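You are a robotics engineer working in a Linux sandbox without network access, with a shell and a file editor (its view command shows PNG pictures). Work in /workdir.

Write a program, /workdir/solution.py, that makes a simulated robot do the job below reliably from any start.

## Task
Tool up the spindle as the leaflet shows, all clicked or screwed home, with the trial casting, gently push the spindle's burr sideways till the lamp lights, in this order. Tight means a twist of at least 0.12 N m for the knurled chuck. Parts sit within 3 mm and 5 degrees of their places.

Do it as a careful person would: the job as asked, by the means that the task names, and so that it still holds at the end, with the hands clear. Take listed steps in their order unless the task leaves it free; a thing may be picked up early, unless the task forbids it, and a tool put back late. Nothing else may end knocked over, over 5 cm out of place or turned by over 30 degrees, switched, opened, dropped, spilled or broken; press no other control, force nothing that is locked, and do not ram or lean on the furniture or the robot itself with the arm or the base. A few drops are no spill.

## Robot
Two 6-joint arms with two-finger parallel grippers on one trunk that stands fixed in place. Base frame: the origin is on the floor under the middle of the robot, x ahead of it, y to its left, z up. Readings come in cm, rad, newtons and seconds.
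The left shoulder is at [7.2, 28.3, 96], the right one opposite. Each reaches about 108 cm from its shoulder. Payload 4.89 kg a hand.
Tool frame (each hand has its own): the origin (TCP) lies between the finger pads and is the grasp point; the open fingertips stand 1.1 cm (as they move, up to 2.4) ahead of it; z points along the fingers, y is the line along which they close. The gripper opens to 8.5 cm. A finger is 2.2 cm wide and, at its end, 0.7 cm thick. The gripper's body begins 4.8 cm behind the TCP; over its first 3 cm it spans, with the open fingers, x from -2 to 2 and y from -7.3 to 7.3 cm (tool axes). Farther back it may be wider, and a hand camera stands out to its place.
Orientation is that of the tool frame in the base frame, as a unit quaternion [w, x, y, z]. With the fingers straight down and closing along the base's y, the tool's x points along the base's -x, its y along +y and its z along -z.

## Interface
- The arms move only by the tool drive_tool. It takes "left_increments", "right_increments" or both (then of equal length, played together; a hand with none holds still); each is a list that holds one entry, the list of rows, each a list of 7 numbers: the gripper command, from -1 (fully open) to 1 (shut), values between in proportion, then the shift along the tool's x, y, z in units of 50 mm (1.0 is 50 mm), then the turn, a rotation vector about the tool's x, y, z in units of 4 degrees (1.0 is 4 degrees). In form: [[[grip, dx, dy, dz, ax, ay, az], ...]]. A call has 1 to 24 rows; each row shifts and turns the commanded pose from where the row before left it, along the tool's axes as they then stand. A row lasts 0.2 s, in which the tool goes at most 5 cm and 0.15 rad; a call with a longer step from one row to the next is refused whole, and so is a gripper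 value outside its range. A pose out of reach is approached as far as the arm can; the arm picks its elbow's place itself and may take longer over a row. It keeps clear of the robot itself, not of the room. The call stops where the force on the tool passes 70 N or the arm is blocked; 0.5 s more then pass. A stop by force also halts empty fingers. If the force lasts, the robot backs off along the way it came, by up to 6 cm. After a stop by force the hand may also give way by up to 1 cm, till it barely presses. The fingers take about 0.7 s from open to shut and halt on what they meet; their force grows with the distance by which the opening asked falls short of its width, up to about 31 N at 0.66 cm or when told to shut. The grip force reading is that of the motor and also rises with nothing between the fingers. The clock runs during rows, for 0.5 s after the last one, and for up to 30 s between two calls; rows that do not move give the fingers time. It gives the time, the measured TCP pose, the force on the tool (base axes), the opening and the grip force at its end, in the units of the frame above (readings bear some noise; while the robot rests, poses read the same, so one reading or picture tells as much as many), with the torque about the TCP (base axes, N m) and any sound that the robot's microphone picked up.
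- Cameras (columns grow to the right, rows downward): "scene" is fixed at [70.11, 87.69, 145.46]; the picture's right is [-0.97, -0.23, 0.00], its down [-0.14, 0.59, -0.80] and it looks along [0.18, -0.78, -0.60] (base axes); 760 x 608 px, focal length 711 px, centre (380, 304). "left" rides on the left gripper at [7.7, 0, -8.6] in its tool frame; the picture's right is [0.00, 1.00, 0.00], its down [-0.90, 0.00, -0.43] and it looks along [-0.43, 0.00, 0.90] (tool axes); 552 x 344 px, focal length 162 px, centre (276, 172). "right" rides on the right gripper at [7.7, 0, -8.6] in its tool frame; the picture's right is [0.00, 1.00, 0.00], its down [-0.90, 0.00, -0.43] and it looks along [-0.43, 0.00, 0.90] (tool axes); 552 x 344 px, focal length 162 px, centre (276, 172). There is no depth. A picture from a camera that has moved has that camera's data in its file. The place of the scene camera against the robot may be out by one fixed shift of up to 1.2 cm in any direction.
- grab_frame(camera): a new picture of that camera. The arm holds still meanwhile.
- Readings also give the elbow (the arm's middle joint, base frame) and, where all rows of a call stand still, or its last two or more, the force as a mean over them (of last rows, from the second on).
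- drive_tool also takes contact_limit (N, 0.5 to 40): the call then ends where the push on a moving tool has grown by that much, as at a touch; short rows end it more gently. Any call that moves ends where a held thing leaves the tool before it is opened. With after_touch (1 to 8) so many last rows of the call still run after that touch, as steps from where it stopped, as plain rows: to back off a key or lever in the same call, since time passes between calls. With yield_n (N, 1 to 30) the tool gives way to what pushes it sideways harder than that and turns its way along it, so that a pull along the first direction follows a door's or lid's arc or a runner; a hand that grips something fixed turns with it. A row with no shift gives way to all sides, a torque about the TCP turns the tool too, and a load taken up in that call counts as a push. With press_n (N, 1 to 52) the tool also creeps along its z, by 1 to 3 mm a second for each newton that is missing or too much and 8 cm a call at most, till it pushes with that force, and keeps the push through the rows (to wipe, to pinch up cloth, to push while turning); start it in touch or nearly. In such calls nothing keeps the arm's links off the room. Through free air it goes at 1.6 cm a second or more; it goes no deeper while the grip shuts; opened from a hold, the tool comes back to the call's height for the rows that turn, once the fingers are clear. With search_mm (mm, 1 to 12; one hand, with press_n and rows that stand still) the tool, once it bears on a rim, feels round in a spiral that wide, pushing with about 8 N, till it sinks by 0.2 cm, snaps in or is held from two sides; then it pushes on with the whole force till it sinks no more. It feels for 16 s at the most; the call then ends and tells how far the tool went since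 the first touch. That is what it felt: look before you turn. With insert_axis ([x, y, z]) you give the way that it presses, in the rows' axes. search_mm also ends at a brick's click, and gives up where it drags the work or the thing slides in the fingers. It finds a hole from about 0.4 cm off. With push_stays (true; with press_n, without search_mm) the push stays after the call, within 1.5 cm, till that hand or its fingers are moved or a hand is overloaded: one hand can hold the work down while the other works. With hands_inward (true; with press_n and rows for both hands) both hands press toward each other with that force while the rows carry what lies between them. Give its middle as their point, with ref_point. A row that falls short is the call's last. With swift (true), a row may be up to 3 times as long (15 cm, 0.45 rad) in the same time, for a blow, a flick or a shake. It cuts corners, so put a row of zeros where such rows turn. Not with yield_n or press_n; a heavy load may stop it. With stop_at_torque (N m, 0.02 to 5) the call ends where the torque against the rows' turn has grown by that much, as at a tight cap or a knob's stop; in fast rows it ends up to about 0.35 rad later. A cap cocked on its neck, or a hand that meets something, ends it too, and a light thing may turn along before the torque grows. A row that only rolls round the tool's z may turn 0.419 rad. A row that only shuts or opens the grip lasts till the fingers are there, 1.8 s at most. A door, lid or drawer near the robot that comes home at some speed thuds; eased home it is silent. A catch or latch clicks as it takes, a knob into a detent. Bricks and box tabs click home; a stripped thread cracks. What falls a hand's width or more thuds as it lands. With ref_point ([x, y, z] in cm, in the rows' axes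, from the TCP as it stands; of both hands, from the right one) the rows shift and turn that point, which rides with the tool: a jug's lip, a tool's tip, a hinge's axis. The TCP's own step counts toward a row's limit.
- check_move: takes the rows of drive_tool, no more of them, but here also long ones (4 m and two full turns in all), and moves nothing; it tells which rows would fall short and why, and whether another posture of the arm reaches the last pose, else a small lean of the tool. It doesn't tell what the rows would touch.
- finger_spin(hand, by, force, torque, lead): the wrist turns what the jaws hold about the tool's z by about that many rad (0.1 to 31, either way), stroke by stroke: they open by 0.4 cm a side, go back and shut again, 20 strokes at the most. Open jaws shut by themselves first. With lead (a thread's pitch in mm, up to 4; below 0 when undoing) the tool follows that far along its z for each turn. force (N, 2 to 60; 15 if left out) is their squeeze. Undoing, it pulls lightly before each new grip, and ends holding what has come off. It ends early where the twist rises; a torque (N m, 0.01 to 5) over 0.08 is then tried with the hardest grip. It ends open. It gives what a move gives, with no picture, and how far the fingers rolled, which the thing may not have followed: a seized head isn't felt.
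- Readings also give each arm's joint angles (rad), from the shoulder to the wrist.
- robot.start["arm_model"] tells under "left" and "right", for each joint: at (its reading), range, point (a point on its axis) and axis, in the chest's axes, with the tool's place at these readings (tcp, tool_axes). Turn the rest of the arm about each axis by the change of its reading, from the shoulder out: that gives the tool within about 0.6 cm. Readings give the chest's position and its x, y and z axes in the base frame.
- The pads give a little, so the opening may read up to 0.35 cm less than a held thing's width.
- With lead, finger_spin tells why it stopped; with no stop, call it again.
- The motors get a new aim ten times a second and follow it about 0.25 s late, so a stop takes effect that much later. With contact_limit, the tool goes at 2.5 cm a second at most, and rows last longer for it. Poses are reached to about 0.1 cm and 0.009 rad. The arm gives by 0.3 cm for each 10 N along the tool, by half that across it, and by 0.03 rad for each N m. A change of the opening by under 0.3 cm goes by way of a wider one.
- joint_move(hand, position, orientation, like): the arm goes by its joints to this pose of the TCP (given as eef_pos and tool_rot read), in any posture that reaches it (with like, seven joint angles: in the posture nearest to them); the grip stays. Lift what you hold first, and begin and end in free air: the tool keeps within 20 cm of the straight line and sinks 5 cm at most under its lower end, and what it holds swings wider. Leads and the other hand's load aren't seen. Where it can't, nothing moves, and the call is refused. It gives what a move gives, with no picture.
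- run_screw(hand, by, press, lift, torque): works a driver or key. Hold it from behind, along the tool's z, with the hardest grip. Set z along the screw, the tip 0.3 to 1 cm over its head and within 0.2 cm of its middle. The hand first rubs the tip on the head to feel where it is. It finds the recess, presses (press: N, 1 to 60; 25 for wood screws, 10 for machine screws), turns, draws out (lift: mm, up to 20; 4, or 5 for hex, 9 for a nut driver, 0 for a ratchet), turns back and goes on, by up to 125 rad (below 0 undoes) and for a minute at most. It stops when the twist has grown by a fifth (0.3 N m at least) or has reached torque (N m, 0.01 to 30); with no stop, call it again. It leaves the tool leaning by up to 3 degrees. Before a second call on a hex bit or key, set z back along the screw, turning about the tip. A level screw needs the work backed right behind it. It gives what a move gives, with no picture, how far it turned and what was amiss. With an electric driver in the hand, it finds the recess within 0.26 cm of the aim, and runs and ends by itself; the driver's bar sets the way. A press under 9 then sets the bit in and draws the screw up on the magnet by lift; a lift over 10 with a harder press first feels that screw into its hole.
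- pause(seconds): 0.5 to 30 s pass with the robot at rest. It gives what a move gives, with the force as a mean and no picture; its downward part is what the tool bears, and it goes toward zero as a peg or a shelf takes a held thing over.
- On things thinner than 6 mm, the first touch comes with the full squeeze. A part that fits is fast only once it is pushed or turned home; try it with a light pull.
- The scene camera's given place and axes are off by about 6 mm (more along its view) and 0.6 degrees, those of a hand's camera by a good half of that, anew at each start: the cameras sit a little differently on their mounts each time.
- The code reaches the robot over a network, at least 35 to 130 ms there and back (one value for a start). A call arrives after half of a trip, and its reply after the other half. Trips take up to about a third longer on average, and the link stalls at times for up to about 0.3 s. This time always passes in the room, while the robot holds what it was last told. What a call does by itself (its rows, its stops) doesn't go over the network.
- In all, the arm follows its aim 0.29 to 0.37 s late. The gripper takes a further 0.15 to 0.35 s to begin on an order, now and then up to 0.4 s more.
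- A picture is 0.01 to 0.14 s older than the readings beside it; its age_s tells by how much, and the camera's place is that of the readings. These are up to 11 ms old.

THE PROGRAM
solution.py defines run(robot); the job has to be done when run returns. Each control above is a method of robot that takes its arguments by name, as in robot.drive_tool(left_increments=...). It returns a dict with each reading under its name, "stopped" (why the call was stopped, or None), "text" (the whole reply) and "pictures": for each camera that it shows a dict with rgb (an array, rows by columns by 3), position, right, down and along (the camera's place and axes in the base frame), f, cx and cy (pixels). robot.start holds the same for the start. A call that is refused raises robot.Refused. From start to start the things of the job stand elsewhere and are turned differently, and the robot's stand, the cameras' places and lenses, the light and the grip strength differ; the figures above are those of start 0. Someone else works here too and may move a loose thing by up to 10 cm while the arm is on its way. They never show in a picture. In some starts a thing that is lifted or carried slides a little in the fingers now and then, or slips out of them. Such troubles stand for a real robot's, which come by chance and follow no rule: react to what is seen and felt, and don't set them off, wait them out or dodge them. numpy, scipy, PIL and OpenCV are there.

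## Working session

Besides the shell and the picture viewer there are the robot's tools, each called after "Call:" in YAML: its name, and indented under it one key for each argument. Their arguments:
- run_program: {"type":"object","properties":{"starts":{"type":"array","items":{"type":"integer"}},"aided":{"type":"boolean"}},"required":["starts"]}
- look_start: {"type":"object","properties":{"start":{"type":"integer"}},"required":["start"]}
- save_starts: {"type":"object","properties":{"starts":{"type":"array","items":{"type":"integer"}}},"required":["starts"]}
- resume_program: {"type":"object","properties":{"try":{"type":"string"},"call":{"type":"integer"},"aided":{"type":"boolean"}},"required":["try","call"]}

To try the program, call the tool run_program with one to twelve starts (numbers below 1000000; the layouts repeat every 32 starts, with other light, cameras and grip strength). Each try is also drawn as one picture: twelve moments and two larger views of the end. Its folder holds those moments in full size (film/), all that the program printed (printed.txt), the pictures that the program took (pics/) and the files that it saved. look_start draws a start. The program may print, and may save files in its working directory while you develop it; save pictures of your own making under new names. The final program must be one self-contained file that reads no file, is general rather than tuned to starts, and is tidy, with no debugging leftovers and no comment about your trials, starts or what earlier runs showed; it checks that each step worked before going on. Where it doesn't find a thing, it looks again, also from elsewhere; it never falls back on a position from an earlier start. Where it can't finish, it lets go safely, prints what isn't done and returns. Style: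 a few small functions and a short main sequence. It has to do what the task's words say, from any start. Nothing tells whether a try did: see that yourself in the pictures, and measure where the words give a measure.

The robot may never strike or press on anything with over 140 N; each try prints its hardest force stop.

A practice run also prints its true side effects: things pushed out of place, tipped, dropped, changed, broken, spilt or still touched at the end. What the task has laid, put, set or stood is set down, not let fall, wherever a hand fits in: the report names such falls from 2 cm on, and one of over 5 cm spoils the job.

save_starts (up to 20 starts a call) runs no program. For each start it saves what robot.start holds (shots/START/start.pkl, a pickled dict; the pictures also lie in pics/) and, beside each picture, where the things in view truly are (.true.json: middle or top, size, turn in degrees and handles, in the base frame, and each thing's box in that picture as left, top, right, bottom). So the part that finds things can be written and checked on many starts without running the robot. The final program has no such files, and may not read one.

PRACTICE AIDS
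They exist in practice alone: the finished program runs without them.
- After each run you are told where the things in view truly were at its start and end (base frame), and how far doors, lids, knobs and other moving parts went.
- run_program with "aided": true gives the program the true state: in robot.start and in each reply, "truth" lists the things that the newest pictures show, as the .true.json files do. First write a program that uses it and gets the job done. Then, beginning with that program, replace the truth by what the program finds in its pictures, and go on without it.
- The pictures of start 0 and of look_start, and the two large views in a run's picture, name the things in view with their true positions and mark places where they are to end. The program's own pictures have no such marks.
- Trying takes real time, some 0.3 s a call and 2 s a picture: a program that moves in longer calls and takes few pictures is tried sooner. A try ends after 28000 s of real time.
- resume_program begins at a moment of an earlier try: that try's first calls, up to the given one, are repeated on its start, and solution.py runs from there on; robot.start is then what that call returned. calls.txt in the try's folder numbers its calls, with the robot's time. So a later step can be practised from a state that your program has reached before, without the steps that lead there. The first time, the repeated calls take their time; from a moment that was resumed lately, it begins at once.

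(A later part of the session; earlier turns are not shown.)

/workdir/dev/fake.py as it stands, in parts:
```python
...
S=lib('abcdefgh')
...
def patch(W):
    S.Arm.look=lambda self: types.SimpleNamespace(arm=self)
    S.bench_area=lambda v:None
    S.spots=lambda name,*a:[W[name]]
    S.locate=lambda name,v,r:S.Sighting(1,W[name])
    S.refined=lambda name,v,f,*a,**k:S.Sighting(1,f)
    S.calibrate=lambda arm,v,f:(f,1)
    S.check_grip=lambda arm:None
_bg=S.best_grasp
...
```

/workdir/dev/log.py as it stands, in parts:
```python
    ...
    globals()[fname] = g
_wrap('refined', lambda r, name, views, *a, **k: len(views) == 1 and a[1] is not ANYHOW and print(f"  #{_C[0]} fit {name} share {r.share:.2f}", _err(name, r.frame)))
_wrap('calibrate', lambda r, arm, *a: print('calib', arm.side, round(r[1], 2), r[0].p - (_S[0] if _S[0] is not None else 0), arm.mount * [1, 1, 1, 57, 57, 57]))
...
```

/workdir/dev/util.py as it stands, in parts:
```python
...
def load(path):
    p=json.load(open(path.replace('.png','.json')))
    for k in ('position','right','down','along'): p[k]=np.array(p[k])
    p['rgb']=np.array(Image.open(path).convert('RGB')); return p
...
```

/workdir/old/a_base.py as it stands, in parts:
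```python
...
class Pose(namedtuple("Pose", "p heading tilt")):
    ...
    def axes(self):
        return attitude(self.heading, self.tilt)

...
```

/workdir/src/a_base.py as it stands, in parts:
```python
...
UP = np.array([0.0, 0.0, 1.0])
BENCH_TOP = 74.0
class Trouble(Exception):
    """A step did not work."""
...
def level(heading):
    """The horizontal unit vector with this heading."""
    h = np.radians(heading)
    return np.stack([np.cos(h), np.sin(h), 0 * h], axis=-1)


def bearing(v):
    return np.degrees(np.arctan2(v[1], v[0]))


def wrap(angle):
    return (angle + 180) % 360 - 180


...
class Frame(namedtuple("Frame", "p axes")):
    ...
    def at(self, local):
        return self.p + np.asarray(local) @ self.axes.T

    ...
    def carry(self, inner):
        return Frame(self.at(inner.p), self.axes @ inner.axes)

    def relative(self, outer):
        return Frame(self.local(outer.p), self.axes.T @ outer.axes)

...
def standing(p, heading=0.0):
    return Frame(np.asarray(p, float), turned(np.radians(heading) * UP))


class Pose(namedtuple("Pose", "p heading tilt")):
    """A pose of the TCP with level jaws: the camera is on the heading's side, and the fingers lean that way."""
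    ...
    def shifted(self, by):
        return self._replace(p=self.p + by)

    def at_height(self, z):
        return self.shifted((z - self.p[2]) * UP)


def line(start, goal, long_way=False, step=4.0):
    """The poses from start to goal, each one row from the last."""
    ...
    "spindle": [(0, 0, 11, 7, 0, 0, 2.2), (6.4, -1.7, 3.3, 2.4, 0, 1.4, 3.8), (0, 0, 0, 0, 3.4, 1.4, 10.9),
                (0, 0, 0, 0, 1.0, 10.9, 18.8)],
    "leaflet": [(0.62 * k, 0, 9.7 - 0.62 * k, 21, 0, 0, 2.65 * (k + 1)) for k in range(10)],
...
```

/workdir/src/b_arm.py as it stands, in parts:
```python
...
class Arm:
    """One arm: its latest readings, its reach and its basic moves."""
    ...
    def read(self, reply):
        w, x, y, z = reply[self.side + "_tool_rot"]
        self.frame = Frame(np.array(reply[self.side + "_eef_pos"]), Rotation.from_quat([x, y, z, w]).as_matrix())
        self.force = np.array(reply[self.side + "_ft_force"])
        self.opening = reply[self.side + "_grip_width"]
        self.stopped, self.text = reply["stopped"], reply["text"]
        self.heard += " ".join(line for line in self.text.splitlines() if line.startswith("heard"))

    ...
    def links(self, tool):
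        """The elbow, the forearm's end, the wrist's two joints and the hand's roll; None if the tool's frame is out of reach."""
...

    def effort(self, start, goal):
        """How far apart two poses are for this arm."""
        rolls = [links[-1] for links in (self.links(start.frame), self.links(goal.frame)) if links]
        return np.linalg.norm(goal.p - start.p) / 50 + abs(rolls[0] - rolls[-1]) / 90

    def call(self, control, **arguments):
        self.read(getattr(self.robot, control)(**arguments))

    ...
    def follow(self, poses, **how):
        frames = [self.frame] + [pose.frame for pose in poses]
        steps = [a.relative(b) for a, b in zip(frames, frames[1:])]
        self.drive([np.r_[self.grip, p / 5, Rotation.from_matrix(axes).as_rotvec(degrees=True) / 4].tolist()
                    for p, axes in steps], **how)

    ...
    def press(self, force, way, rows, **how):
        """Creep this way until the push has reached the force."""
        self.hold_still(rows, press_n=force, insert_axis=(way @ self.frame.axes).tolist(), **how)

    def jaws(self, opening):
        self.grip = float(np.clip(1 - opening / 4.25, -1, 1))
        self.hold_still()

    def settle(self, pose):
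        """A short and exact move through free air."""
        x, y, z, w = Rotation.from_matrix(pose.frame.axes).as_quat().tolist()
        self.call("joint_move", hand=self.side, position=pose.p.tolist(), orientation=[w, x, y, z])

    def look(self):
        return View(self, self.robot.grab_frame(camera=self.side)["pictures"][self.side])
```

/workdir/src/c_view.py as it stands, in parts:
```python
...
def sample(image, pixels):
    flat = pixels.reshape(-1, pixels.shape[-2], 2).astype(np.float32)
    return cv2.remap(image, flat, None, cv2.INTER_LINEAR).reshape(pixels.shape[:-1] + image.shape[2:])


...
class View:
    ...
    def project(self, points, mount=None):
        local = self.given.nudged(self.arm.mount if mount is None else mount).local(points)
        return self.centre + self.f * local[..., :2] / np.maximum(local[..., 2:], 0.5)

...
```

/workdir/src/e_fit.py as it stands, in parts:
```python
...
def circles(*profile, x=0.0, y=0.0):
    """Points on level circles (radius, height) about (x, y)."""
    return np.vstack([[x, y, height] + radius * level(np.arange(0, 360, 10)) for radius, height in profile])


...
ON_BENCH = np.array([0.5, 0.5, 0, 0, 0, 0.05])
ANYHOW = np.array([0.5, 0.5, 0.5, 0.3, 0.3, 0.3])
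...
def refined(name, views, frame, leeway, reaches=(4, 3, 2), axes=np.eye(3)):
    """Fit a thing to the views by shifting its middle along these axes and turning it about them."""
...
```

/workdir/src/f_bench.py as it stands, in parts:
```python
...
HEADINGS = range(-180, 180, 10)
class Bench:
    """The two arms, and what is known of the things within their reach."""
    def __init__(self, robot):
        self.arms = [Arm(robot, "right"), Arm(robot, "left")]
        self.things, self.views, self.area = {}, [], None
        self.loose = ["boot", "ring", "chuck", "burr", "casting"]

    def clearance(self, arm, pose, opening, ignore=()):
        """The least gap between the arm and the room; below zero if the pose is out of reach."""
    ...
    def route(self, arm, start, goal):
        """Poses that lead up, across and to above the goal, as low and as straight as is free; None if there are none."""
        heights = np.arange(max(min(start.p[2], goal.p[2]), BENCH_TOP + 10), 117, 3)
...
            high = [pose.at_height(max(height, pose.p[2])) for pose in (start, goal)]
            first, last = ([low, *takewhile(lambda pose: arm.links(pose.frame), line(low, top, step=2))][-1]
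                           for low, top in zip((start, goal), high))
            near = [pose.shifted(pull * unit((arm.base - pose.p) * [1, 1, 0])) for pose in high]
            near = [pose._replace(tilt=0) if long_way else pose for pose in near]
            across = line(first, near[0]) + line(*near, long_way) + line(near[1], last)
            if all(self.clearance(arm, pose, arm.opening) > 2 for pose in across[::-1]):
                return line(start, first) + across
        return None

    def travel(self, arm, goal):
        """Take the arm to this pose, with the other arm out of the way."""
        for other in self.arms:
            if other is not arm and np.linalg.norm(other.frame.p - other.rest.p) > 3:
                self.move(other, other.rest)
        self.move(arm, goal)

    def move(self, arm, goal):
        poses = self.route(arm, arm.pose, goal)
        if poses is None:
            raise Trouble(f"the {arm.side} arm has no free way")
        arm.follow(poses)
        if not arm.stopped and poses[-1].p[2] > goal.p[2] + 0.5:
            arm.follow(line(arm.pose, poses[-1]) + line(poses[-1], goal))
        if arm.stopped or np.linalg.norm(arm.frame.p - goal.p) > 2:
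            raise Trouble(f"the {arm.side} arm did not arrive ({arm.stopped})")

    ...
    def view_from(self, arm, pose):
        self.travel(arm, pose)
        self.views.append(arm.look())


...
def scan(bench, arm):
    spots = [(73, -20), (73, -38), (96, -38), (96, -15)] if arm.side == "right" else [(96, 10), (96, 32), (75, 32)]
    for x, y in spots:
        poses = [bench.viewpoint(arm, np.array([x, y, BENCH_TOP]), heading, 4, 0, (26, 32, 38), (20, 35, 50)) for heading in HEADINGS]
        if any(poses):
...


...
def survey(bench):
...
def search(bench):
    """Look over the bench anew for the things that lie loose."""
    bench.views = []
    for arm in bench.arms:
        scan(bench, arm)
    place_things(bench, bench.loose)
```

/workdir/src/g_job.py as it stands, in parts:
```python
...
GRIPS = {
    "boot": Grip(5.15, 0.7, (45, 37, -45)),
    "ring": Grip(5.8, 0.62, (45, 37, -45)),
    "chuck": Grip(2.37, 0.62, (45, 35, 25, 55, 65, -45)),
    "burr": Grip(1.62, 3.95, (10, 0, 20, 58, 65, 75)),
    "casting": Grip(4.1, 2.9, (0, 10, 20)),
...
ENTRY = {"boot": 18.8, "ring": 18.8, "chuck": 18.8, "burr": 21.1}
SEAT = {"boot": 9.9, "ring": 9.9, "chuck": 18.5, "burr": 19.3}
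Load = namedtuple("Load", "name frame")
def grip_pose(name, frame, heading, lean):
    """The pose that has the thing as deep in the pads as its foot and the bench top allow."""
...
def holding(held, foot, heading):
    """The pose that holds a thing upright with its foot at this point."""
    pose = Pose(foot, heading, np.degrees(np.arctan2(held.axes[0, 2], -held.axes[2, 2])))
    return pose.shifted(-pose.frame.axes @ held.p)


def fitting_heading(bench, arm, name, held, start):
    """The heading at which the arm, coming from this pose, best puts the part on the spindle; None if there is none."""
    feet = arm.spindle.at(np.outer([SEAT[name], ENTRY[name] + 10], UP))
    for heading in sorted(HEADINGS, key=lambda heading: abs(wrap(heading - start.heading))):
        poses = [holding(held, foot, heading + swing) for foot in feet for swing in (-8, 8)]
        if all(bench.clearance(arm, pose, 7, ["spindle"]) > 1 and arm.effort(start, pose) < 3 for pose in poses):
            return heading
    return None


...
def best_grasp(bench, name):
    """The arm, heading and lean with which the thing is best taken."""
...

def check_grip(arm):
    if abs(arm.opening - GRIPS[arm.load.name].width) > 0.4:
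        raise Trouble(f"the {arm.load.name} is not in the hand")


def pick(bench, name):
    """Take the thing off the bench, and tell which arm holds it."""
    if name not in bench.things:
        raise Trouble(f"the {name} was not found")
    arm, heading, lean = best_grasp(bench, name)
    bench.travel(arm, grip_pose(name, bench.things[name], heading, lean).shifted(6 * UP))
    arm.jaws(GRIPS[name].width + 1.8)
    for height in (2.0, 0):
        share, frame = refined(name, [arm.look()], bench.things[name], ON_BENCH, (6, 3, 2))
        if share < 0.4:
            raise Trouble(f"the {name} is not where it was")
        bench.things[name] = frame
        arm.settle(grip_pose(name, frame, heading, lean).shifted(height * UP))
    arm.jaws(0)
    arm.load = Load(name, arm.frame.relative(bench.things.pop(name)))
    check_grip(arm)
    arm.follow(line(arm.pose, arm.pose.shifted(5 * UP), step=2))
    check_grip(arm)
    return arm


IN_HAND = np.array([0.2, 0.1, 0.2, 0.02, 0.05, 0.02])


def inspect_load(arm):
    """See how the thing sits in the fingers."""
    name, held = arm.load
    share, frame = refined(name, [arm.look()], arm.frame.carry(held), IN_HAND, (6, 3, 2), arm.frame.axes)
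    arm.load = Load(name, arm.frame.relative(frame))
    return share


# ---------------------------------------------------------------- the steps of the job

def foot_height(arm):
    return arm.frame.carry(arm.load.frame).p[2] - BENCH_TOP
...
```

View /workdir/dev/v.png

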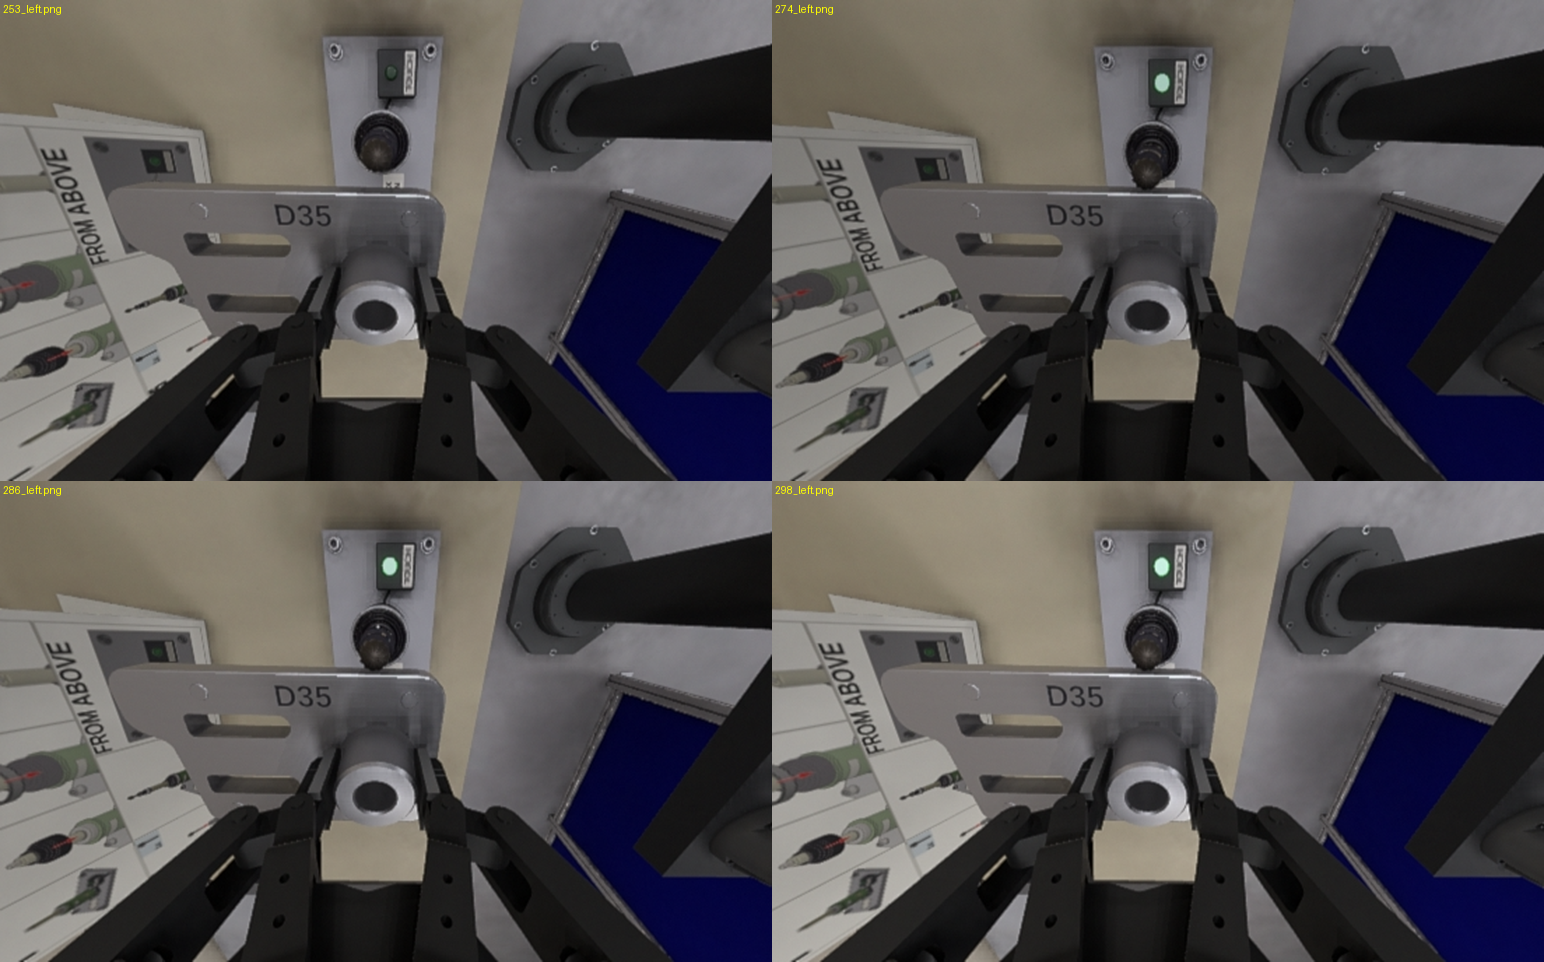

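```bash
cd /workdir && python3 - <<'EOF'
p='src/g_job.py'; s=open(p).read()
a=s.index('def check_grip')
s=s[:a]+'''def check_grip(arm):
    if not arm.holds():
        raise Trouble(f"the {arm.load.name} is not in the hand")


def lower(arm, pose):
    """Go to a pose near things, stopping at a touch."""
    arm.follow(line(arm.pose, pose, step=0.5), contact_limit=4)
    if arm.stopped:
        raise Trouble(f"the {arm.side} hand touched something")


def rise(arm, height):
    arm.follow(line(arm.pose, arm.pose.at_height(max(BENCH_TOP + height, arm.frame.p[2])), step=2))


def pick(bench, name):
    """Take the thing off the bench; tell which arm holds it and where it was."""
    if name not in bench.things:
        raise Trouble(f"the {name} was not found")
    arm, heading, lean = best_grasp(bench, name)
    bench.travel(arm, grip_pose(name, bench.things[name], heading, lean).shifted(6 * UP))
    arm.jaws(GRIPS[name].width + 1.8)
    for height in (3, 0.6, 0):
        share, frame = refined(name, [arm.look()], bench.things[name], ON_BENCH, (6, 3, 2))
        if share < 0.4:
            raise Trouble(f"the {name} is not where it was")
        bench.things[name] = frame
        pose = grip_pose(name, frame, heading, lean).shifted(height * UP)
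        lower(arm, pose) if height else arm.settle(pose)
    arm.jaws(0)
    arm.load = Load(name, arm.frame.relative(bench.things.pop(name)))
    check_grip(arm)
    arm.follow(line(arm.pose, arm.pose.shifted(5 * UP), step=2))
    inspect_load(arm)
    return arm, frame


IN_HAND = np.array([0.2, 0.1, 0.2, 0.02, 0.05, 0.02])


def inspect_load(arm):
    """See how the thing sits in the fingers."""
    check_grip(arm)
    name, held = arm.load
    share, frame = refined(name, [arm.look()], arm.frame.carry(held), IN_HAND, (6, 3, 2), arm.frame.axes)
    arm.load = Load(name, arm.frame.relative(frame))
    return share


def let_go(arm):
    name, arm.load = arm.load.name, None
    arm.jaws(GRIPS[name].width + 1.8)


def set_down(bench, arm, place):
    """Stand the held thing on the bench at this place."""
    name, held = arm.load
    heading = bearing(place.axes[:, 0]) - bearing(holding(held, place.p, 0).frame.carry(held).axes[:, 0])
    pose = holding(held, place.p, heading)
    bench.travel(arm, pose.shifted(5 * UP))
    inspect_load(arm)
    lower(arm, holding(arm.load.frame, place.p + UP, heading))
    arm.press(3, -UP, 16)
    bench.things[name] = arm.frame.carry(arm.load.frame)
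    let_go(arm)
    rise(arm, 14)


# ---------------------------------------------------------------- the steps of the job

def foot_height(arm):
    return arm.frame.carry(arm.load.frame).p[2] - BENCH_TOP


def put_on(bench, name):
    """Take a part to the spindle and push it down to its seat."""
    arm, _ = pick(bench, name)
    heading = fitting_heading(bench, arm, name, arm.load.frame, arm.pose)
    bench.travel(arm, holding(arm.load.frame, arm.spindle.at((ENTRY[name] + 2) * UP), heading))
    inspect_load(arm)
    arm.settle(holding(arm.load.frame, arm.spindle.at((ENTRY[name] + 0.4) * UP), heading))
    arm.look()
    arm.heard = ""
    for force in (4, 4, 4, 4, 4, 6, 8):
        arm.press(force, -UP, 16, yield_n=1.5)
        check_grip(arm)
        if "snap" in arm.heard or name == "chuck" and foot_height(arm) < SEAT[name] + 0.15:
            break
    else:
        arm.look()
        raise Trouble(f"the {name} did not go home")
    let_go(arm)
    rise(arm, 29)
    arm.look()
    bench.loose.remove(name)


def screw_chuck(bench, name):
    options = [(arm, Pose(arm.spindle.at(20.6 * UP), heading, 0)) for arm in bench.arms for heading in HEADINGS]
    options = [(arm, pose) for arm, pose in options if bench.clearance(arm, pose.shifted(6 * UP), 4.5) > 1]
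    arm, pose = min(options, key=lambda o: np.linalg.norm(o[1].p - o[0].base) + abs(wrap(o[1].heading - 180)) / 20)
    bench.travel(arm, pose.shifted(6 * UP))
    arm.jaws(4.2)
    arm.settle(pose.shifted(3 * UP))
    arm.settle(pose)
    for _ in range(4):
        arm.call("finger_spin", hand=arm.side, by=20, force=15, torque=0.18, lead=1.25)
        if "twist" in str(arm.stopped):
            break
    arm.jaws(4.2)
    rise(arm, 29)
    arm.look()


def lamp_is_lit(arm):
    view = arm.look()
    pixels = view.project(arm.spindle.at([7.4, -0.8, 3.6] + circles((0.1, 0), (0.3, 0))))
    return np.median(sample(view.dark, pixels)) < 0.2


def pushing(arm, heading, gap):
    """The pose that has the held casting's long edge this far short of the burr's ball."""
    pose = holding(arm.load.frame, np.zeros(3), heading)
    boss = pose.frame.carry(arm.load.frame).at([5, 0, 0.6])
    return pose.shifted(arm.spindle.at(23.3 * UP) - (5.8 + gap) * level(heading) - boss)


def push_burr(bench, name):
    """Push the burr sideways with the casting's edge until the lamp lights, and put the casting back."""
    arm, place = pick(bench, name)
    bench.casting_place = bench.casting_place or place
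    to_lamp = bearing(arm.spindle.axes[:, 0])
    headings = [h for h in sorted(HEADINGS, key=lambda h: abs(wrap(h - to_lamp)))[:19]
                if bench.clearance(arm, pushing(arm, h, 5), 4) > 2.2 and bench.route(arm, arm.pose, pushing(arm, h, 5))]
    heading = headings[0]
    bench.travel(arm, pushing(arm, heading, 5))
    inspect_load(arm)
    lower(arm, pushing(arm, heading, 0.8))
    for force in (3, 3, 4, 5, 7):
        arm.press(force, level(heading), 10)
        check_grip(arm)
        if lamp_is_lit(arm):
            break
    else:
        raise Trouble("the lamp did not light")
    arm.follow(line(arm.pose, pushing(arm, heading, 5), step=1))
    set_down(bench, arm, bench.casting_place)


def recover(bench):
    """Empty the hands and find the loose things again."""
    for arm in bench.arms:
        if arm.load and not arm.holds():
            arm.load = None
        rise(arm, arm.frame.p[2] - BENCH_TOP + 6)
        if arm.load:
            raise Trouble("still holding")
        arm.jaws(0)
    search(bench)


def insist(bench, step, name):
    for _ in range(4):
        try:
            return step(bench, name)
        except Trouble as trouble:
            print("TROUBLE", trouble)
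            recover(bench)
    step(bench, name)


def run(robot):
    bench = Bench(robot)
    survey(bench)
    for step, name in ((put_on, "boot"), (put_on, "ring"), (put_on, "chuck"), (screw_chuck, "chuck"), (put_on, "burr"),
                       (push_burr, "casting")):
        insist(bench, step, name)
    for arm in bench.arms:
        bench.move(arm, arm.rest)
'''
open(p,'w').write(s)
p='src/b_arm.py'; s=open(p).read()
s=s.replace('''    def settle(self''','''    def holds(self):
        return abs(self.opening - GRIPS[self.load.name].width) < 0.45

    def settle(self''')
open(p,'w').write(s)
p='src/f_bench.py'; s=open(p).read()
s=s.replace('''        self.loose = ["boot", "ring", "chuck", "burr", "casting"]
''','''        self.loose, self.casting_place = ["boot", "ring", "chuck", "burr", "casting"], None
''')
s=s.replace('''        if arm.stopped or np.linalg''','''        if arm.load and not arm.holds():
            raise Trouble(f"the {arm.load.name} has left the hand")
        if arm.stopped or np.linalg''')
open(p,'w').write(s)
p='src/a_base.py'; s=open(p).read()
s=s.replace('''(0, 0, 0, 0, 1.0, 10.9, 18.8)],''','''(0, 0, 0, 0, 1.1, 10.9, 24.1)],''')
open(p,'w').write(s)
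p='dev/fake.py'; s=open(p).read()
s=s.replace("S.check_grip=lambda arm:None","S.Arm.holds=lambda arm:True; S.lamp_is_lit=lambda arm:True")
open(p,'w').write(s)
p='dev/log.py'; s=open(p).read()
s=s.replace("len(views) == 1 and a[1] is not ANYHOW","len(views) == 1 and _tb.extract_stack()[-3].name in ('pick', 'inspect_load')")
open(p,'w').write(s)
EOF
cd dev && python3 fake.py 2>&1 | cut -c1-250 | sed "s/\[.*('casting/('casting/"
```

```text
0 916 9.4 ('casting', 'l', 273, 0)] ok
1 991 10.1 ('casting', 'l', 279, 0)] ok
2 1002 9.3 ('casting', 'l', -76, 0)] ok
3 879 8.0 ('casting', 'l', -54, 0)] ok
4 882 9.0 ('casting', 'l', -26, 0)] ok
5 1017 39.4 ('casting', 'l', 30, 0)] ok
6 912 7.2 ('casting', 'l', -53, 0)] ok
7 977 10.9 ('casting', 'l', -8, 0)] ok
8 1053 26.0 ('casting', 'l', 67, 0)] ok
9 936 8.9 ('casting', 'l', -61, 0)] ok
10 997 32.2 ('casting', 'l', 67, 0)] ok
11 947 25.8 ('casting', 'l', 27, 0)] ok
12 929 6.5 ('casting', 'l', -26, 0)] ok
13 1011 30.0 ('casting', 'l', 45, 0)] ok
TROUBLE the right arm has no free way
14 436 3.0 [('boot', 'r', 0, 37)] Trouble('still holding') insist recover
15 919 18.4 ('casting', 'l', 64, 0)] ok
16 879 6.7 ('casting', 'l', 192, 0)] ok
17 935 7.3 ('casting', 'l', -18, 0)] ok
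18 936 7.7 ('casting', 'l', -6, 0)] ok
19 1002 27.2 ('casting', 'l', 54, 0)] ok
TROUBLE the left arm has no free way
TROUBLE the left arm has no free way
TROUBLE the left arm has no free way
TROUBLE the left arm has no free way
20 1202 9.5 [('boot', 'r', -20, 45), ('ring', 'r', 20, 45), ('chuck', 'r', 10, 45)] Trouble('the left arm has no free way') insist screw_chuck travel move
21 1049 22.0 ('casting', 'l', 27, 0)] ok
22 964 14.9 ('casting', 'l', 28, 0)] ok
23 867 5.2 ('casting', 'l', -29, 0)] ok
24 939 9.1 ('casting', 'l', -44, 20)] ok
25 889 4.4 ('casting', 'l', -17, 0)] ok
26 1046 18.8 ('casting', 'l', 54, 0)] ok
27 976 16.6 ('casting', 'l', 43, 0)] ok
28 893 4.2 ('casting', 'l', -13, 0)] ok
29 1011 14.7 ('casting', 'l', 53, 0)] ok
30 932 14.5 ('casting', 'l', 21, 0)] ok
31 1023 11.7 ('casting', 'l', 62, 0)] ok
```

```bash
cd /workdir && python3 - <<'EOF'
p='src/a_base.py'; s=open(p).read()
s=s.replace('''(0, 0, 0, 0, 1.1, 10.9, 24.1)],''','''(0, 0, 0, 0, 1.0, 10.9, 18.8)],''')
open(p,'w').write(s)
p='src/b_arm.py'; s=open(p).read()
a=s.index('    def effort'); b=s.index('    def call')
s=s[:a]+'''    def roll_between(self, start, goal):
        rolls = [links[-1] for links in (self.links(start.frame), self.links(goal.frame)) if links] or [0]
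        return abs(rolls[0] - rolls[-1])

'''+s[b:]
open(p,'w').write(s)
p='src/f_bench.py'; s=open(p).read()
s=s.replace('''        for long_way, pull, height in product((False, True), (0, 12, 24), heights):''','''        wound = arm.roll_between(start, goal) > 180
        for long_way, pull, height in product((wound, not wound), (0, 12, 24), heights):''')
s=s.replace('''            bench.view_from(arm, min(filter(None, poses), key=lambda pose: arm.effort(arm.pose, pose) + pose.p[2] / 5 + pose.tilt / 30))''',
'''            bench.view_from(arm, min(filter(None, poses), key=lambda p: arm.roll_between(arm.pose, p) + 18 * p.p[2] + 3 * p.tilt))''')
open(p,'w').write(s)
p='src/g_job.py'; s=open(p).read()
s=s.replace('''bench.clearance(arm, pose, 7, ["spindle"]) > 1 and arm.effort(start, pose) < 3''','''bench.clearance(arm, pose, 7, ["spindle", *SEAT]) > 1 and arm.roll_between(start, pose) < 200''')
s=s.replace('''    bench.loose.remove(name)
''','''    bench.loose.remove(name)
    bench.things[name] = standing(arm.spindle.at(SEAT[name] * UP))
''')
s=s.replace('''    headings = [h for h in sorted(HEADINGS, key=lambda h: abs(wrap(h - to_lamp)))[:19]
                if bench.clearance(arm, pushing(arm, h, 5), 4) > 2.2 and bench.route(arm, arm.pose, pushing(arm, h, 5))]
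    heading = headings[0]
''','''    heading = next(h for h in sorted(HEADINGS, key=lambda h: abs(wrap(h - to_lamp)))[:19]
                   if bench.clearance(arm, pushing(arm, h, 5), 4) > 2.2 and bench.route(arm, arm.pose, pushing(arm, h, 5)))
''')
open(p,'w').write(s)
EOF
cd dev && python3 fake.py 2>&1 | cut -c1-250 | sed "s/\[.*('casting/('casting/"
```

```text
0 900 5.3 ('casting', 'l', 273, 0)] ok
1 973 6.0 ('casting', 'l', 279, 0)] ok
2 992 5.5 ('casting', 'l', -76, 0)] ok
3 864 4.8 ('casting', 'l', -54, 0)] ok
4 865 6.8 ('casting', 'l', -26, 0)] ok
5 997 7.1 ('casting', 'l', 30, 0)] ok
6 891 6.0 ('casting', 'l', -53, 0)] ok
7 961 8.3 ('casting', 'l', -8, 0)] ok
8 1033 7.3 ('casting', 'l', 67, 0)] ok
9 920 6.9 ('casting', 'l', -61, 0)] ok
10 977 7.4 ('casting', 'l', 67, 0)] ok
11 932 7.0 ('casting', 'l', 27, 0)] ok
12 916 7.0 ('casting', 'l', -26, 0)] ok
13 994 9.1 ('casting', 'l', 45, 0)] ok
14 1000 6.6 ('casting', 'l', 66, 0)] ok
15 903 6.4 ('casting', 'l', 64, 0)] ok
16 864 6.3 ('casting', 'l', 192, 0)] ok
17 916 8.4 ('casting', 'l', -18, 0)] ok
18 924 6.5 ('casting', 'l', -6, 0)] ok
19 988 6.7 ('casting', 'l', 54, 0)] ok
20 928 6.5 ('casting', 'l', -13, 0)] ok
21 1008 8.1 ('casting', 'l', 27, 0)] ok
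22 945 5.9 ('casting', 'l', 28, 0)] ok
23 844 6.0 ('casting', 'l', -29, 0)] ok
24 919 6.9 ('casting', 'l', -44, 20)] ok
25 873 9.2 ('casting', 'l', -17, 0)] ok
26 1026 8.9 ('casting', 'l', 54, 0)] ok
27 960 9.3 ('casting', 'l', 43, 0)] ok
28 866 7.8 ('casting', 'l', -13, 0)] ok
29 991 7.2 ('casting', 'l', 53, 0)] ok
30 914 7.0 ('casting', 'l', 21, 0)] ok
31 1005 7.8 ('casting', 'l', 62, 0)] ok
```

```bash
cd /workdir && cat src/*.py dev/log.py > solution.py
```

```text
(no output)
```

Call:
run_program:
  starts: [4,1]
  aided: true

```text
start 4: the program ran to its end; ended at 478 s after 194 calls; force stops 0; side effects: ts burr is still touched; picture: runs/023_start4/film.png
truly, at the start (base frame, cm): rubber boot middle [72.0, -26.1, 75.6], turned -24.0 degrees; clamp ring middle [90.1, -3.7, 74.5], turned -95.0 degrees; knurled chuck middle [79.1, -32.5, 75.6], turned 74.0 degrees; round burr middle [85.1, -24.0, 76.4], turned 161.0 degrees; trial casting middle [86.1, 22.9, 76.3], turned -116.0 degrees; test spindle middle [75.0, -2.0, 79.4], turned -90.0 degrees; test spindle nose middle [75.0, -2.0, 88.5], turned to 0.0 degrees (shut -4.0, open 4.0); test spindle gimbal middle [75.0, -2.0, 84.6], turned to 0.0 degrees (shut -4.0, open 4.0); barrel burr middle [86.5, -35.0, 76.8], turned -90.0 degrees; tapered burr middle [86.5, -27.0, 76.9], turned -90.0 degrees
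truly, at the end (base frame, cm): rubber boot middle [75.0, -2.0, 85.5], turned 6.0 degrees; clamp ring middle [75.0, -2.0, 84.5], turned -75.0 degrees; knurled chuck middle [75.0, -2.0, 93.5], turned 115.0 degrees; round burr middle [74.7, -1.7, 103.1], turned 161.0 degrees; trial casting middle [86.1, 22.9, 76.3], turned -116.0 degrees; test spindle middle [75.0, -2.0, 79.4], turned -90.0 degrees; test spindle nose middle [75.0, -2.0, 88.5], turned to -0.0 degrees (shut -4.0, open 4.0); tapered burr middle [86.5, -27.0, 76.9], turned -90.0 degrees
truly, parts that move: test spindle nose turns from -4 (shut) to 4 (open) degrees: 0 at the start, -0.1 to 0 on the way, -0 at the end; test spindle gimbal turns from -4 (shut) to 4 (open) degrees: 0 at the start, -0.2 to 0.2 on the way, -0 at the end
 0.05  0.07] tilt est 1.0 true 1
  #181 t446.4 r drive15  p[ 74.48  -1.49 105.15] h-60 t10 F[ 0.1 -0.3 -0.3] w1.56 foot [-0.21  0.26 25.97] 
  #182 t447.5 r drive2  p[ 74.77  -1.92 102.32] h-60 t11 F[-0.3  0.5  0. ] w1.56 foot [ 0.08 -0.23 23.14] 
  #183 look: held burr true-spindle [ 0.  -0.2 25.4] tilt 1 in tool [-0.2  -0.07  2.93]
  #183 fit burr share 0.53 err [ 0.05 -0.25  0.23] tilt est 8.4 true 1
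  #184 t448.7 r joint0  p[ 74.73  -1.82 100.56] h-60 t2 F[-0.6 -0.7 -0.7] w1.56 foot [-0.   -0.01 21.44] 
  #185 look: held burr true-spindle [-0.3  0.3 23.7] tilt 8 in tool [-0.24 -0.04  2.85]
  #186 t452.7 r drive16 {'press_n': 4, 'yield_n': 1.5} p[ 74.7   -1.78 100.37] h-60 t3 F[-0.5 -0.8  2.5] w1.56 foot [-0.02  0.03 21.25] 
  #187 t456.6 r drive16 {'press_n': 4, 'yield_n': 1.5} p[ 74.7   -1.77 100.37] h-60 t3 F[ 0.5 -0.2  4.5] w1.56 foot [-0.02  0.04 21.25] 
  #188 t460.4 r drive16 {'press_n': 4, 'yield_n': 1.5} p[ 74.69  -1.77 100.37] h-60 t3 F[0.1 0.  5.1] w1.56 foot [-0.03  0.04 21.25] 
  #189 t464.3 r drive16 {'press_n': 4, 'yield_n': 1.5} p[ 74.69  -1.77 100.36] h-60 t3 F[-0.3  0.2  3.9] w1.56 foot [-0.03  0.04 21.24] 
  #190 t468.2 r drive16 {'press_n': 4, 'yield_n': 1.5} p[ 74.69  -1.77 100.37] h-60 t3 F[0.5 0.2 2.5] w1.56 foot [-0.03  0.04 21.25] 
  #191 t472.1 r drive16 {'press_n': 6, 'yield_n': 1.5} p[ 74.7   -1.75 100.36] h-60 t2 F[-0.5  0.6  7. ] w1.56 foot [-0.01  0.07 21.24] 
  #192 t476.0 r drive16 {'press_n': 8, 'yield_n': 1.5} p[ 74.72  -1.77 100.35] h-60 t2 F[-0.2  0.1  7.4] w1.56 foot [ 0.01  0.05 21.23] 
  #193 look: held burr true-spindle [-0.3  0.3 23.5] tilt 9 in tool [-0.19 -0.01  2.84]
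TROUBLE the burr did not go home
  #194 t477.6 r drive4  p[ 74.72  -1.83 106.04] h-60 t2 F[ 0.2 -0.3 -0.4] w1.56 foot [-0.01 -0.02 26.92] 
Traceback (most recent call last):
  File "solution.py", line 865, in insist
    return step(bench, name)
  File "solution.py", line 791, in put_on
    raise Trouble(f"the {name} did not go home")
<run_path>.Trouble: the burr did not go home

During handling of the above exception, another exception occurred:

Traceback (most recent call last):
  File "solution.py", line 923, in run
    try: _run(robot)
         ~~~~^^^^^^^
  File "solution.py", line 877, in run
    insist(bench, step, name)
    ~~~~~~^^^^^^^^^^^^^^^^^^^
  File "solution.py", line 868, in insist
    recover(bench)
    ~~~~~~~^^^^^^^
  File "solution.py", line 857, in recover
    raise Trouble("still holding")
<run_path>.Trouble: still holding

start 1: the program ran to its end; ended at 496 s after 192 calls; force stops 0; side effects: ts burr is still touched; picture: runs/023_start1/film.png
truly, at the start (base frame, cm): rubber boot middle [75.3, -12.7, 75.6], turned 40.0 degrees; clamp ring middle [95.4, -8.4, 74.5], turned -51.0 degrees; knurled chuck middle [66.3, -28.7, 75.6], turned -77.0 degrees; round burr middle [74.2, -25.1, 76.4], turned -161.0 degrees; trial casting middle [74.0, 26.6, 76.3], turned 179.0 degrees; test spindle middle [75.0, 8.0, 79.4], turned -90.0 degrees; test spindle nose middle [75.0, 8.0, 88.5], turned to 0.0 degrees (shut -4.0, open 4.0); barrel burr middle [86.5, -25.0, 76.8], turned -90.0 degrees; test spindle gimbal middle [75.0, 8.0, 84.6], turned to 0.0 degrees (shut -4.0, open 4.0); tapered burr middle [86.5, -17.0, 76.9], turned -90.0 degrees
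truly, at the end (base frame, cm): rubber boot middle [75.0, 8.0, 85.5], turned 97.0 degrees; clamp ring middle [75.0, 8.0, 84.5], turned -51.0 degrees; knurled chuck middle [75.0, 8.0, 93.5], turned -38.0 degrees; round burr middle [75.1, 8.1, 103.0], turned -131.0 degrees; trial casting middle [74.0, 26.6, 76.3], turned 179.0 degrees; test spindle middle [75.0, 8.0, 79.4], turned -90.0 degrees; test spindle nose middle [75.0, 8.0, 88.5], turned to -0.0 degrees (shut -4.0, open 4.0); tapered burr middle [86.5, -17.0, 76.9], turned -90.0 degrees; barrel burr middle [86.5, -25.0, 76.8], turned -90.0 degrees
truly, parts that move: test spindle nose turns from -4 (shut) to 4 (open) degrees: 0 at the start, -0.1 to 0.2 on the way, -0 at the end; test spindle gimbal turns from -4 (shut) to 4 (open) degrees: 0 at the start, -0.2 to 0 on the way, -0 at the end
3 -0.08] tilt est 0.9 true 1
  #179 t464.2 r drive17  p[ 74.85   7.81 105.22] h50 t11 F[-0.4  0.1 -0.4] w1.55 foot [-0.1  -0.12 25.94] 
  #180 t465.4 r drive2  p[ 75.04   7.86 102.35] h50 t11 F[-0.4 -0.4  0.8] w1.55 foot [ 0.07 -0.08 23.07] 
  #181 look: held burr true-spindle [ 0.2 -0.1 25.7] tilt 2 in tool [-0.35  0.1   2.63]
  #181 fit burr share 0.57 err [-0.06  0.09 -0.23] tilt est 0.9 true 2
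  #182 t466.6 r joint0  p[ 74.95   8.07 100.7 ] h50 t10 F[-0.3  0.4 -1.2] w1.55 foot [-0.    0.01 21.45] 
  #183 look: held burr true-spindle [ 0.   0.1 24. ] tilt 2 in tool [-0.41  0.02  2.67]
  #184 t470.7 r drive16 {'press_n': 4, 'yield_n': 1.5} p[ 74.99   8.12 100.12] h50 t10 F[ 0.2 -0.5  2.9] w1.55 foot [ 0.06  0.07 20.87] 
  #185 t474.6 r drive16 {'press_n': 4, 'yield_n': 1.5} p[ 74.99   8.1  100.12] h50 t10 F[ 0.1 -1.5  3.7] w1.55 foot [ 0.06  0.05 20.87] 
  #186 t478.6 r drive16 {'press_n': 4, 'yield_n': 1.5} p[ 74.99   8.08 100.12] h50 t10 F[-0.6  0.2  3.2] w1.55 foot [ 0.06  0.03 20.87] 
  #187 t482.6 r drive16 {'press_n': 4, 'yield_n': 1.5} p[ 75.01   8.11 100.11] h50 t10 F[-0.6 -0.4  5.1] w1.55 foot [ 0.08  0.06 20.86] 
  #188 t486.6 r drive16 {'press_n': 4, 'yield_n': 1.5} p[ 75.02   8.11 100.12] h50 t10 F[-0.5 -1.5  2.9] w1.55 foot [ 0.09  0.06 20.87] 
  #189 t490.5 r drive16 {'press_n': 6, 'yield_n': 1.5} p[ 74.97   8.11 100.11] h50 t10 F[-0.4 -0.6  5.3] w1.55 foot [ 0.05  0.05 20.86] 
  #190 t494.5 r drive16 {'press_n': 8, 'yield_n': 1.5} p[ 75.01   8.11 100.11] h50 t10 F[-0.7  0.7  6.7] w1.55 foot [ 0.06  0.05 20.86] 
  #191 look: held burr true-spindle [ 0.1  0.2 23.5] tilt 2 in tool [-0.33  0.01  2.59]
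TROUBLE the burr did not go home
  #192 t496.2 r drive4  p[ 75.04   8.01 105.66] h50 t10 F[ 0.2 -0.4 -0.7] w1.55 foot [ 0.07 -0.06 26.41] 
Traceback (most recent call last):
  File "solution.py", line 865, in insist
    return step(bench, name)
  File "solution.py", line 791, in put_on
    raise Trouble(f"the {name} did not go home")
<run_path>.Trouble: the burr did not go home

During handling of the above exception, another exception occurred:

Traceback (most recent call last):
  File "solution.py", line 923, in run
    try: _run(robot)
         ~~~~^^^^^^^
  File "solution.py", line 877, in run
    insist(bench, step, name)
    ~~~~~~^^^^^^^^^^^^^^^^^^^
  File "solution.py", line 868, in insist
    recover(bench)
    ~~~~~~~^^^^^^^
  File "solution.py", line 857, in recover
    raise Trouble("still holding")
<run_path>.Trouble: still holding
```

```bash
cd /workdir; sed -n '/grasp boot/,/#183/p' runs/023_start1/printed.txt | sed "s/{'press_n'://; s/'yield_n'://; s/'contact_limit'://" | cut -c1-200
```

```text
#55 grasp boot right 30 45
  #61 fit boot share 0.04 err [-1.44  8.76  0.  ] tilt est 0.0 true 0
TROUBLE the boot is not where it was
locate casting 0.9 [74.07 26.58 74.  ] [0. 0. 1.]
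locate boot 0.81 [ 76.45 -21.09  74.  ] [0. 0. 1.]
locate ring 0.84 [95.4  -8.37 74.  ] [0. 0. 1.]
locate chuck 0.88 [ 66.41 -28.61  74.  ] [0. 0. 1.]
locate burr 0.61 [ 74.22 -24.91  74.  ] [0. 0. 1.]
#82 grasp boot right -90 45
  #87 fit boot share 0.91 err [0.07 0.08 0.  ] tilt est 0.0 true 0
  #88 t196.3 r drive7 { 4} p[ 76.64 -20.52  79.54] h-90 t44 F[ 0.3 -0.8  0. ] w7.0  
  #89 fit boot share 0.92 err [0.06 0.09 0.  ] tilt est 0.0 true 0
  #90 t198.5 r drive6 { 4} p[ 76.49 -20.47  77.14] h-90 t45 F[0.  0.9 0.1] w7.0  
  #91 fit boot share 0.93 err [0.07 0.06 0.  ] tilt est 0.0 true 0
  #94 t203.1 r drive3  p[ 76.4  -20.46  81.31] h-90 t45 F[0.5 0.  0. ] w5.04 foot [  1.33 -29.29   4.94] 
  #95 look: held boot true-spindle [  1.4 -29.2   6.6] tilt 0 in tool [ 0.02 -0.    1.03]
  #95 fit boot share 0.89 err [0.04 0.06 0.01] tilt est 0.4 true 0
  #96 t207.3 r drive16  p[ 74.47   8.87 101.96] h-40 t46 F[-0.2 -0.5 -0.2] w5.04 foot [-0.02  0.29 25.67] 
  #97 t208.7 r drive3  p[74.47  8.42 97.27] h-40 t45 F[ 0.9 -0.4 -0.8] w5.04 foot [-0.04 -0.13 20.97] 
  #98 look: held boot true-spindle [ 0.1 -0.1 22.5] tilt 0 in tool [ 0.03 -0.01  1.12]
  #98 fit boot share 0.90 err [ 0.04  0.14 -0.04] tilt est 1.4 true 0
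  #99 t209.9 r joint0  p[74.41  8.54 95.6 ] h-40 t44 F[ 0.1  0.5 -1.2] w5.04 foot [ 0.03  0.03 19.18] 
  #100 look: held boot true-spindle [ 0.   0.1 20.8] tilt 1 in tool [-0.03 -0.04  1.09]
  #101 t214.0 r drive16  4,  1.5} p[74.39  8.51 93.  ] h-40 t44 F[ 0.1 -0.3 -0.7] w5.04 foot [ 0.01  0.   16.58] 
  #102 t218.0 r drive16  4,  1.5} p[74.33  8.56 90.23] h-40 t44 F[ 0.1 -0.3 -0.3] w5.04 foot [-0.06  0.05 13.8 ] 
  #103 t221.9 r drive16  4,  1.5} p[74.41  8.51 87.54] h-40 t44 F[1.5 0.6 0.2] w5.04 foot [ 0.02  0.   11.11] 
  #104 t225.9 r drive16  4,  1.5} p[74.43  8.48 86.31] h-40 t44 F[-0.4 -0.4  4.3] w5.04 foot [ 0.05 -0.04  9.89] heard: snap
  #107 look: [('rubber boot', [75.0, 8.0, 85.5], 0), ('test spindle', [75.0, 8.0, 79.4], 0), ('test spindle nose', [75.0, 8.0, 88.5], None)] [0.0, 0.0]
#107 grasp ring right 60 45
  #113 fit ring share 0.95 err [0.09 0.13 0.05] tilt est 0.0 true 0
  #114 t248.0 r drive7 { 4} p[95.24 -8.74 79.18] h60 t45 F[0.9 0.3 0.5] w7.63  
  #115 fit ring share 0.96 err [0.09 0.11 0.05] tilt est 0.0 true 0
  #116 t250.0 r drive5 { 4} p[95.26 -8.83 77.02] h60 t45 F[-0.1 -0.5  0.2] w7.63  
  #117 fit ring share 0.93 err [0.09 0.11 0.05] tilt est 0.0 true 0
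  #120 t254.8 r drive3  p[95.13 -8.8  81.29] h60 t45 F[ 0.3 -0.5 -0.2] w5.86 foot [ 20.4  -16.47   4.99] 
  #121 look: held ring true-spindle [ 20.4 -16.4   5.5] tilt 0 in tool [-0.92  0.04  1.61]
  #121 fit ring share 0.70 err [-0.03  0.11  0.24] tilt est 4.9 true 0
  #122 t258.8 r drive15  p[ 74.73   7.44 101.95] h60 t50 F[-0.8  0.7 -0.3] w5.86 foot [ 0.  -0.1 25.9] 
  #123 t260.2 r drive3  p[74.82  7.52 96.84] h60 t50 F[-0.1  0.  -1.2] w5.86 foot [ 0.08 -0.01 20.79] 
  #124 look: held ring true-spindle [ 0.1  0.  21.1] tilt 5 in tool [-0.97  0.    1.55]
  #124 fit ring share 0.47 err [-0.04  0.    0.47] tilt est 2.8 true 5
  #125 t261.4 r joint0  p[74.89  7.74 95.  ] h60 t47 F[ 0.  -0.3 -1.4] w5.86 foot [ 0.04  0.01 19.15] 
  #126 look: held ring true-spindle [ 0.1  0.2 19.3] tilt 2 in tool [-0.9  -0.05  1.53]
  #127 t265.5 r drive16  4,  1.5} p[74.86  7.77 92.35] h60 t47 F[ 0.1  0.3 -0.9] w5.86 foot [ 0.01  0.04 16.5 ] 
  #128 t269.4 r drive16  4,  1.5} p[74.87  7.71 89.72] h60 t47 F[-0.8 -0.4 -0.9] w5.86 foot [ 0.02 -0.02 13.87] 
  #129 t273.4 r drive16  4,  1.5} p[74.85  7.68 87.57] h60 t47 F[-1.3 -1.4  0. ] w5.86 foot [-0.   -0.05 11.72] 
  #130 t277.4 r drive16  4,  1.5} p[74.76  7.59 86.45] h60 t47 F[ 0.4 -0.5  2.5] w5.86 foot [-0.09 -0.14 10.6 ] 
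  #131 t281.4 r drive16  4,  1.5} p[74.76  7.57 86.21] h60 t47 F[0.7 0.3 4.2] w5.86 foot [-0.09 -0.15 10.36] heard: snap
  #134 look: [('rubber boot', [75.0, 8.0, 85.5], 0), ('clamp ring', [75.0, 8.0, 84.5], 0), ('test spindle', [75.0, 8.0, 79.4], 0), ('test spindle nose', [75.0, 8.0, 88.5], None)] [0.0, 0.0]
#134 grasp chuck right 20 45
  #138 fit chuck share 0.75 err [ 0.11  0.1  -0.02] tilt est 0.0 true 0
  #139 t295.8 r drive7 { 4} p[ 65.7  -28.71  79.82] h20 t45 F[-0.3 -0.3 -0.4] w4.15  
  #140 fit chuck share 0.65 err [ 0.11  0.05 -0.02] tilt est 0.0 true 0
  #141 t298.0 r drive6 { 4} p[ 65.56 -28.95  77.37] h20 t45 F[ 0.9 -0.8  0.2] w4.15  
  #142 fit chuck share 0.55 err [ 0.14  0.14 -0.02] tilt est 0.0 true 0
  #145 t302.6 r drive3  p[ 65.52 -28.76  81.44] h20 t45 F[ 0.5  0.1 -0.6] w2.35 foot [ -8.7  -36.66   4.84] 
  #146 look: held chuck true-spindle [ -8.8 -36.5   6.5] tilt 1 in tool [-0.15 -0.02  1.18]
  #146 fit chuck share 0.76 err [ 0.13  0.13 -0.02] tilt est 1.3 true 1
  #147 t307.0 r drive17  p[74.64  7.3  99.06] h50 t46 F[-0.6 -1.1 -0.6] w2.35 foot [ 0.08 -0.08 22.54] 
  #148 t308.2 r drive2  p[74.44  7.38 97.25] h50 t46 F[-0.1  0.2 -0.3] w2.35 foot [-0.11 -0.   20.73] 
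  #149 look: held chuck true-spindle [ 0.   0.  22.2] tilt 1 in tool [-0.18  0.03  1.33]
  #149 fit chuck share 0.70 err [0.04 0.11 0.14] tilt est 1.6 true 1
  #150 t309.4 r joint0  p[74.48  7.42 95.7 ] h50 t45 F[ 0.4 -0.6 -0.7] w2.35 foot [-0.   -0.03 19.18] 
  #151 look: held chuck true-spindle [ 0.   0.  20.7] tilt 1 in tool [-0.15  0.03  1.26]
  #152 t313.5 r drive16  4,  1.5} p[74.51  7.41 95.15] h50 t45 F[ 0.5 -0.2  2.8] w2.35 foot [ 0.03 -0.03 18.63] 
  #155 look: [('rubber boot', [75.0, 8.0, 85.5], 0), ('clamp ring', [75.0, 8.0, 84.5], 0), ('knurled chuck', [75.0, 8.0, 94.1], 0), ('test spindle', [75.0, 8.0, 79.4], 0), ('test spindle nose', [75.0,
  #161 t396.2 l finge0 {'by': 20, 'torque': 0.18} p[75.02  7.99 94.38] h11 t-1 F[-0.5  0.4 -0.3] w3.57  fingers rolled: 18.675 / strokes: 7
  #162 t433.3 l finge0 {'by': 20, 'torque': 0.18} p[75.04  8.02 94.23] h67 t-0 F[-0.2 -0.2 -0.4] w3.57  fingers rolled: 6.283 / strokes: 4 / stopped: the twist at the wrist rose to the torque asked fo
  #165 look: [('rubber boot', [75.0, 8.0, 85.5], 0), ('clamp ring', [75.0, 8.0, 84.5], 0), ('knurled chuck', [75.0, 8.0, 93.5], 0), ('test spindle', [75.0, 8.0, 79.4], 0), ('test spindle nose', [75.0,
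#165 grasp burr right 20 10
  #170 fit burr share 0.75 err [ 0.06  0.13 -0.03] tilt est 0.0 true 0
  #171 t453.4 r drive7 { 4} p[ 74.08 -24.84  82.34] h20 t10 F[-0.2 -0.3 -0.4] w3.37  
  #172 fit burr share 0.80 err [ 0.08  0.15 -0.03] tilt est 0.0 true 0
  #173 t455.6 r drive6 { 4} p[ 74.04 -25.14  79.74] h20 t10 F[-0.2 -0.5  0. ] w3.37  
  #174 fit burr share 0.84 err [ 0.08  0.12 -0.03] tilt est 0.0 true 0
  #177 t459.8 r drive3  p[ 73.89 -25.01  84.23] h20 t10 F[-0.9  0.3  0.2] w1.55 foot [ -0.94 -33.11   5.03] 
  #178 look: held burr true-spindle [ -1.  -33.    7.4] tilt 1 in tool [-0.38  0.02  2.81]
  #178 fit burr share 0.71 err [ 0.03  0.13 -0.08] tilt est 0.9 true 1
  #179 t464.2 r drive17  p[ 74.85   7.81 105.22] h50 t11 F[-0.4  0.1 -0.4] w1.55 foot [-0.1  -0.12 25.94] 
  #180 t465.4 r drive2  p[ 75.04   7.86 102.35] h50 t11 F[-0.4 -0.4  0.8] w1.55 foot [ 0.07 -0.08 23.07] 
  #181 look: held burr true-spindle [ 0.2 -0.1 25.7] tilt 2 in tool [-0.35  0.1   2.63]
  #181 fit burr share 0.57 err [-0.06  0.09 -0.23] tilt est 0.9 true 2
  #182 t466.6 r joint0  p[ 74.95   8.07 100.7 ] h50 t10 F[-0.3  0.4 -1.2] w1.55 foot [-0.    0.01 21.45] 
  #183 look: held burr true-spindle [ 0.   0.1 24. ] tilt 2 in tool [-0.41  0.02  2.67]
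```

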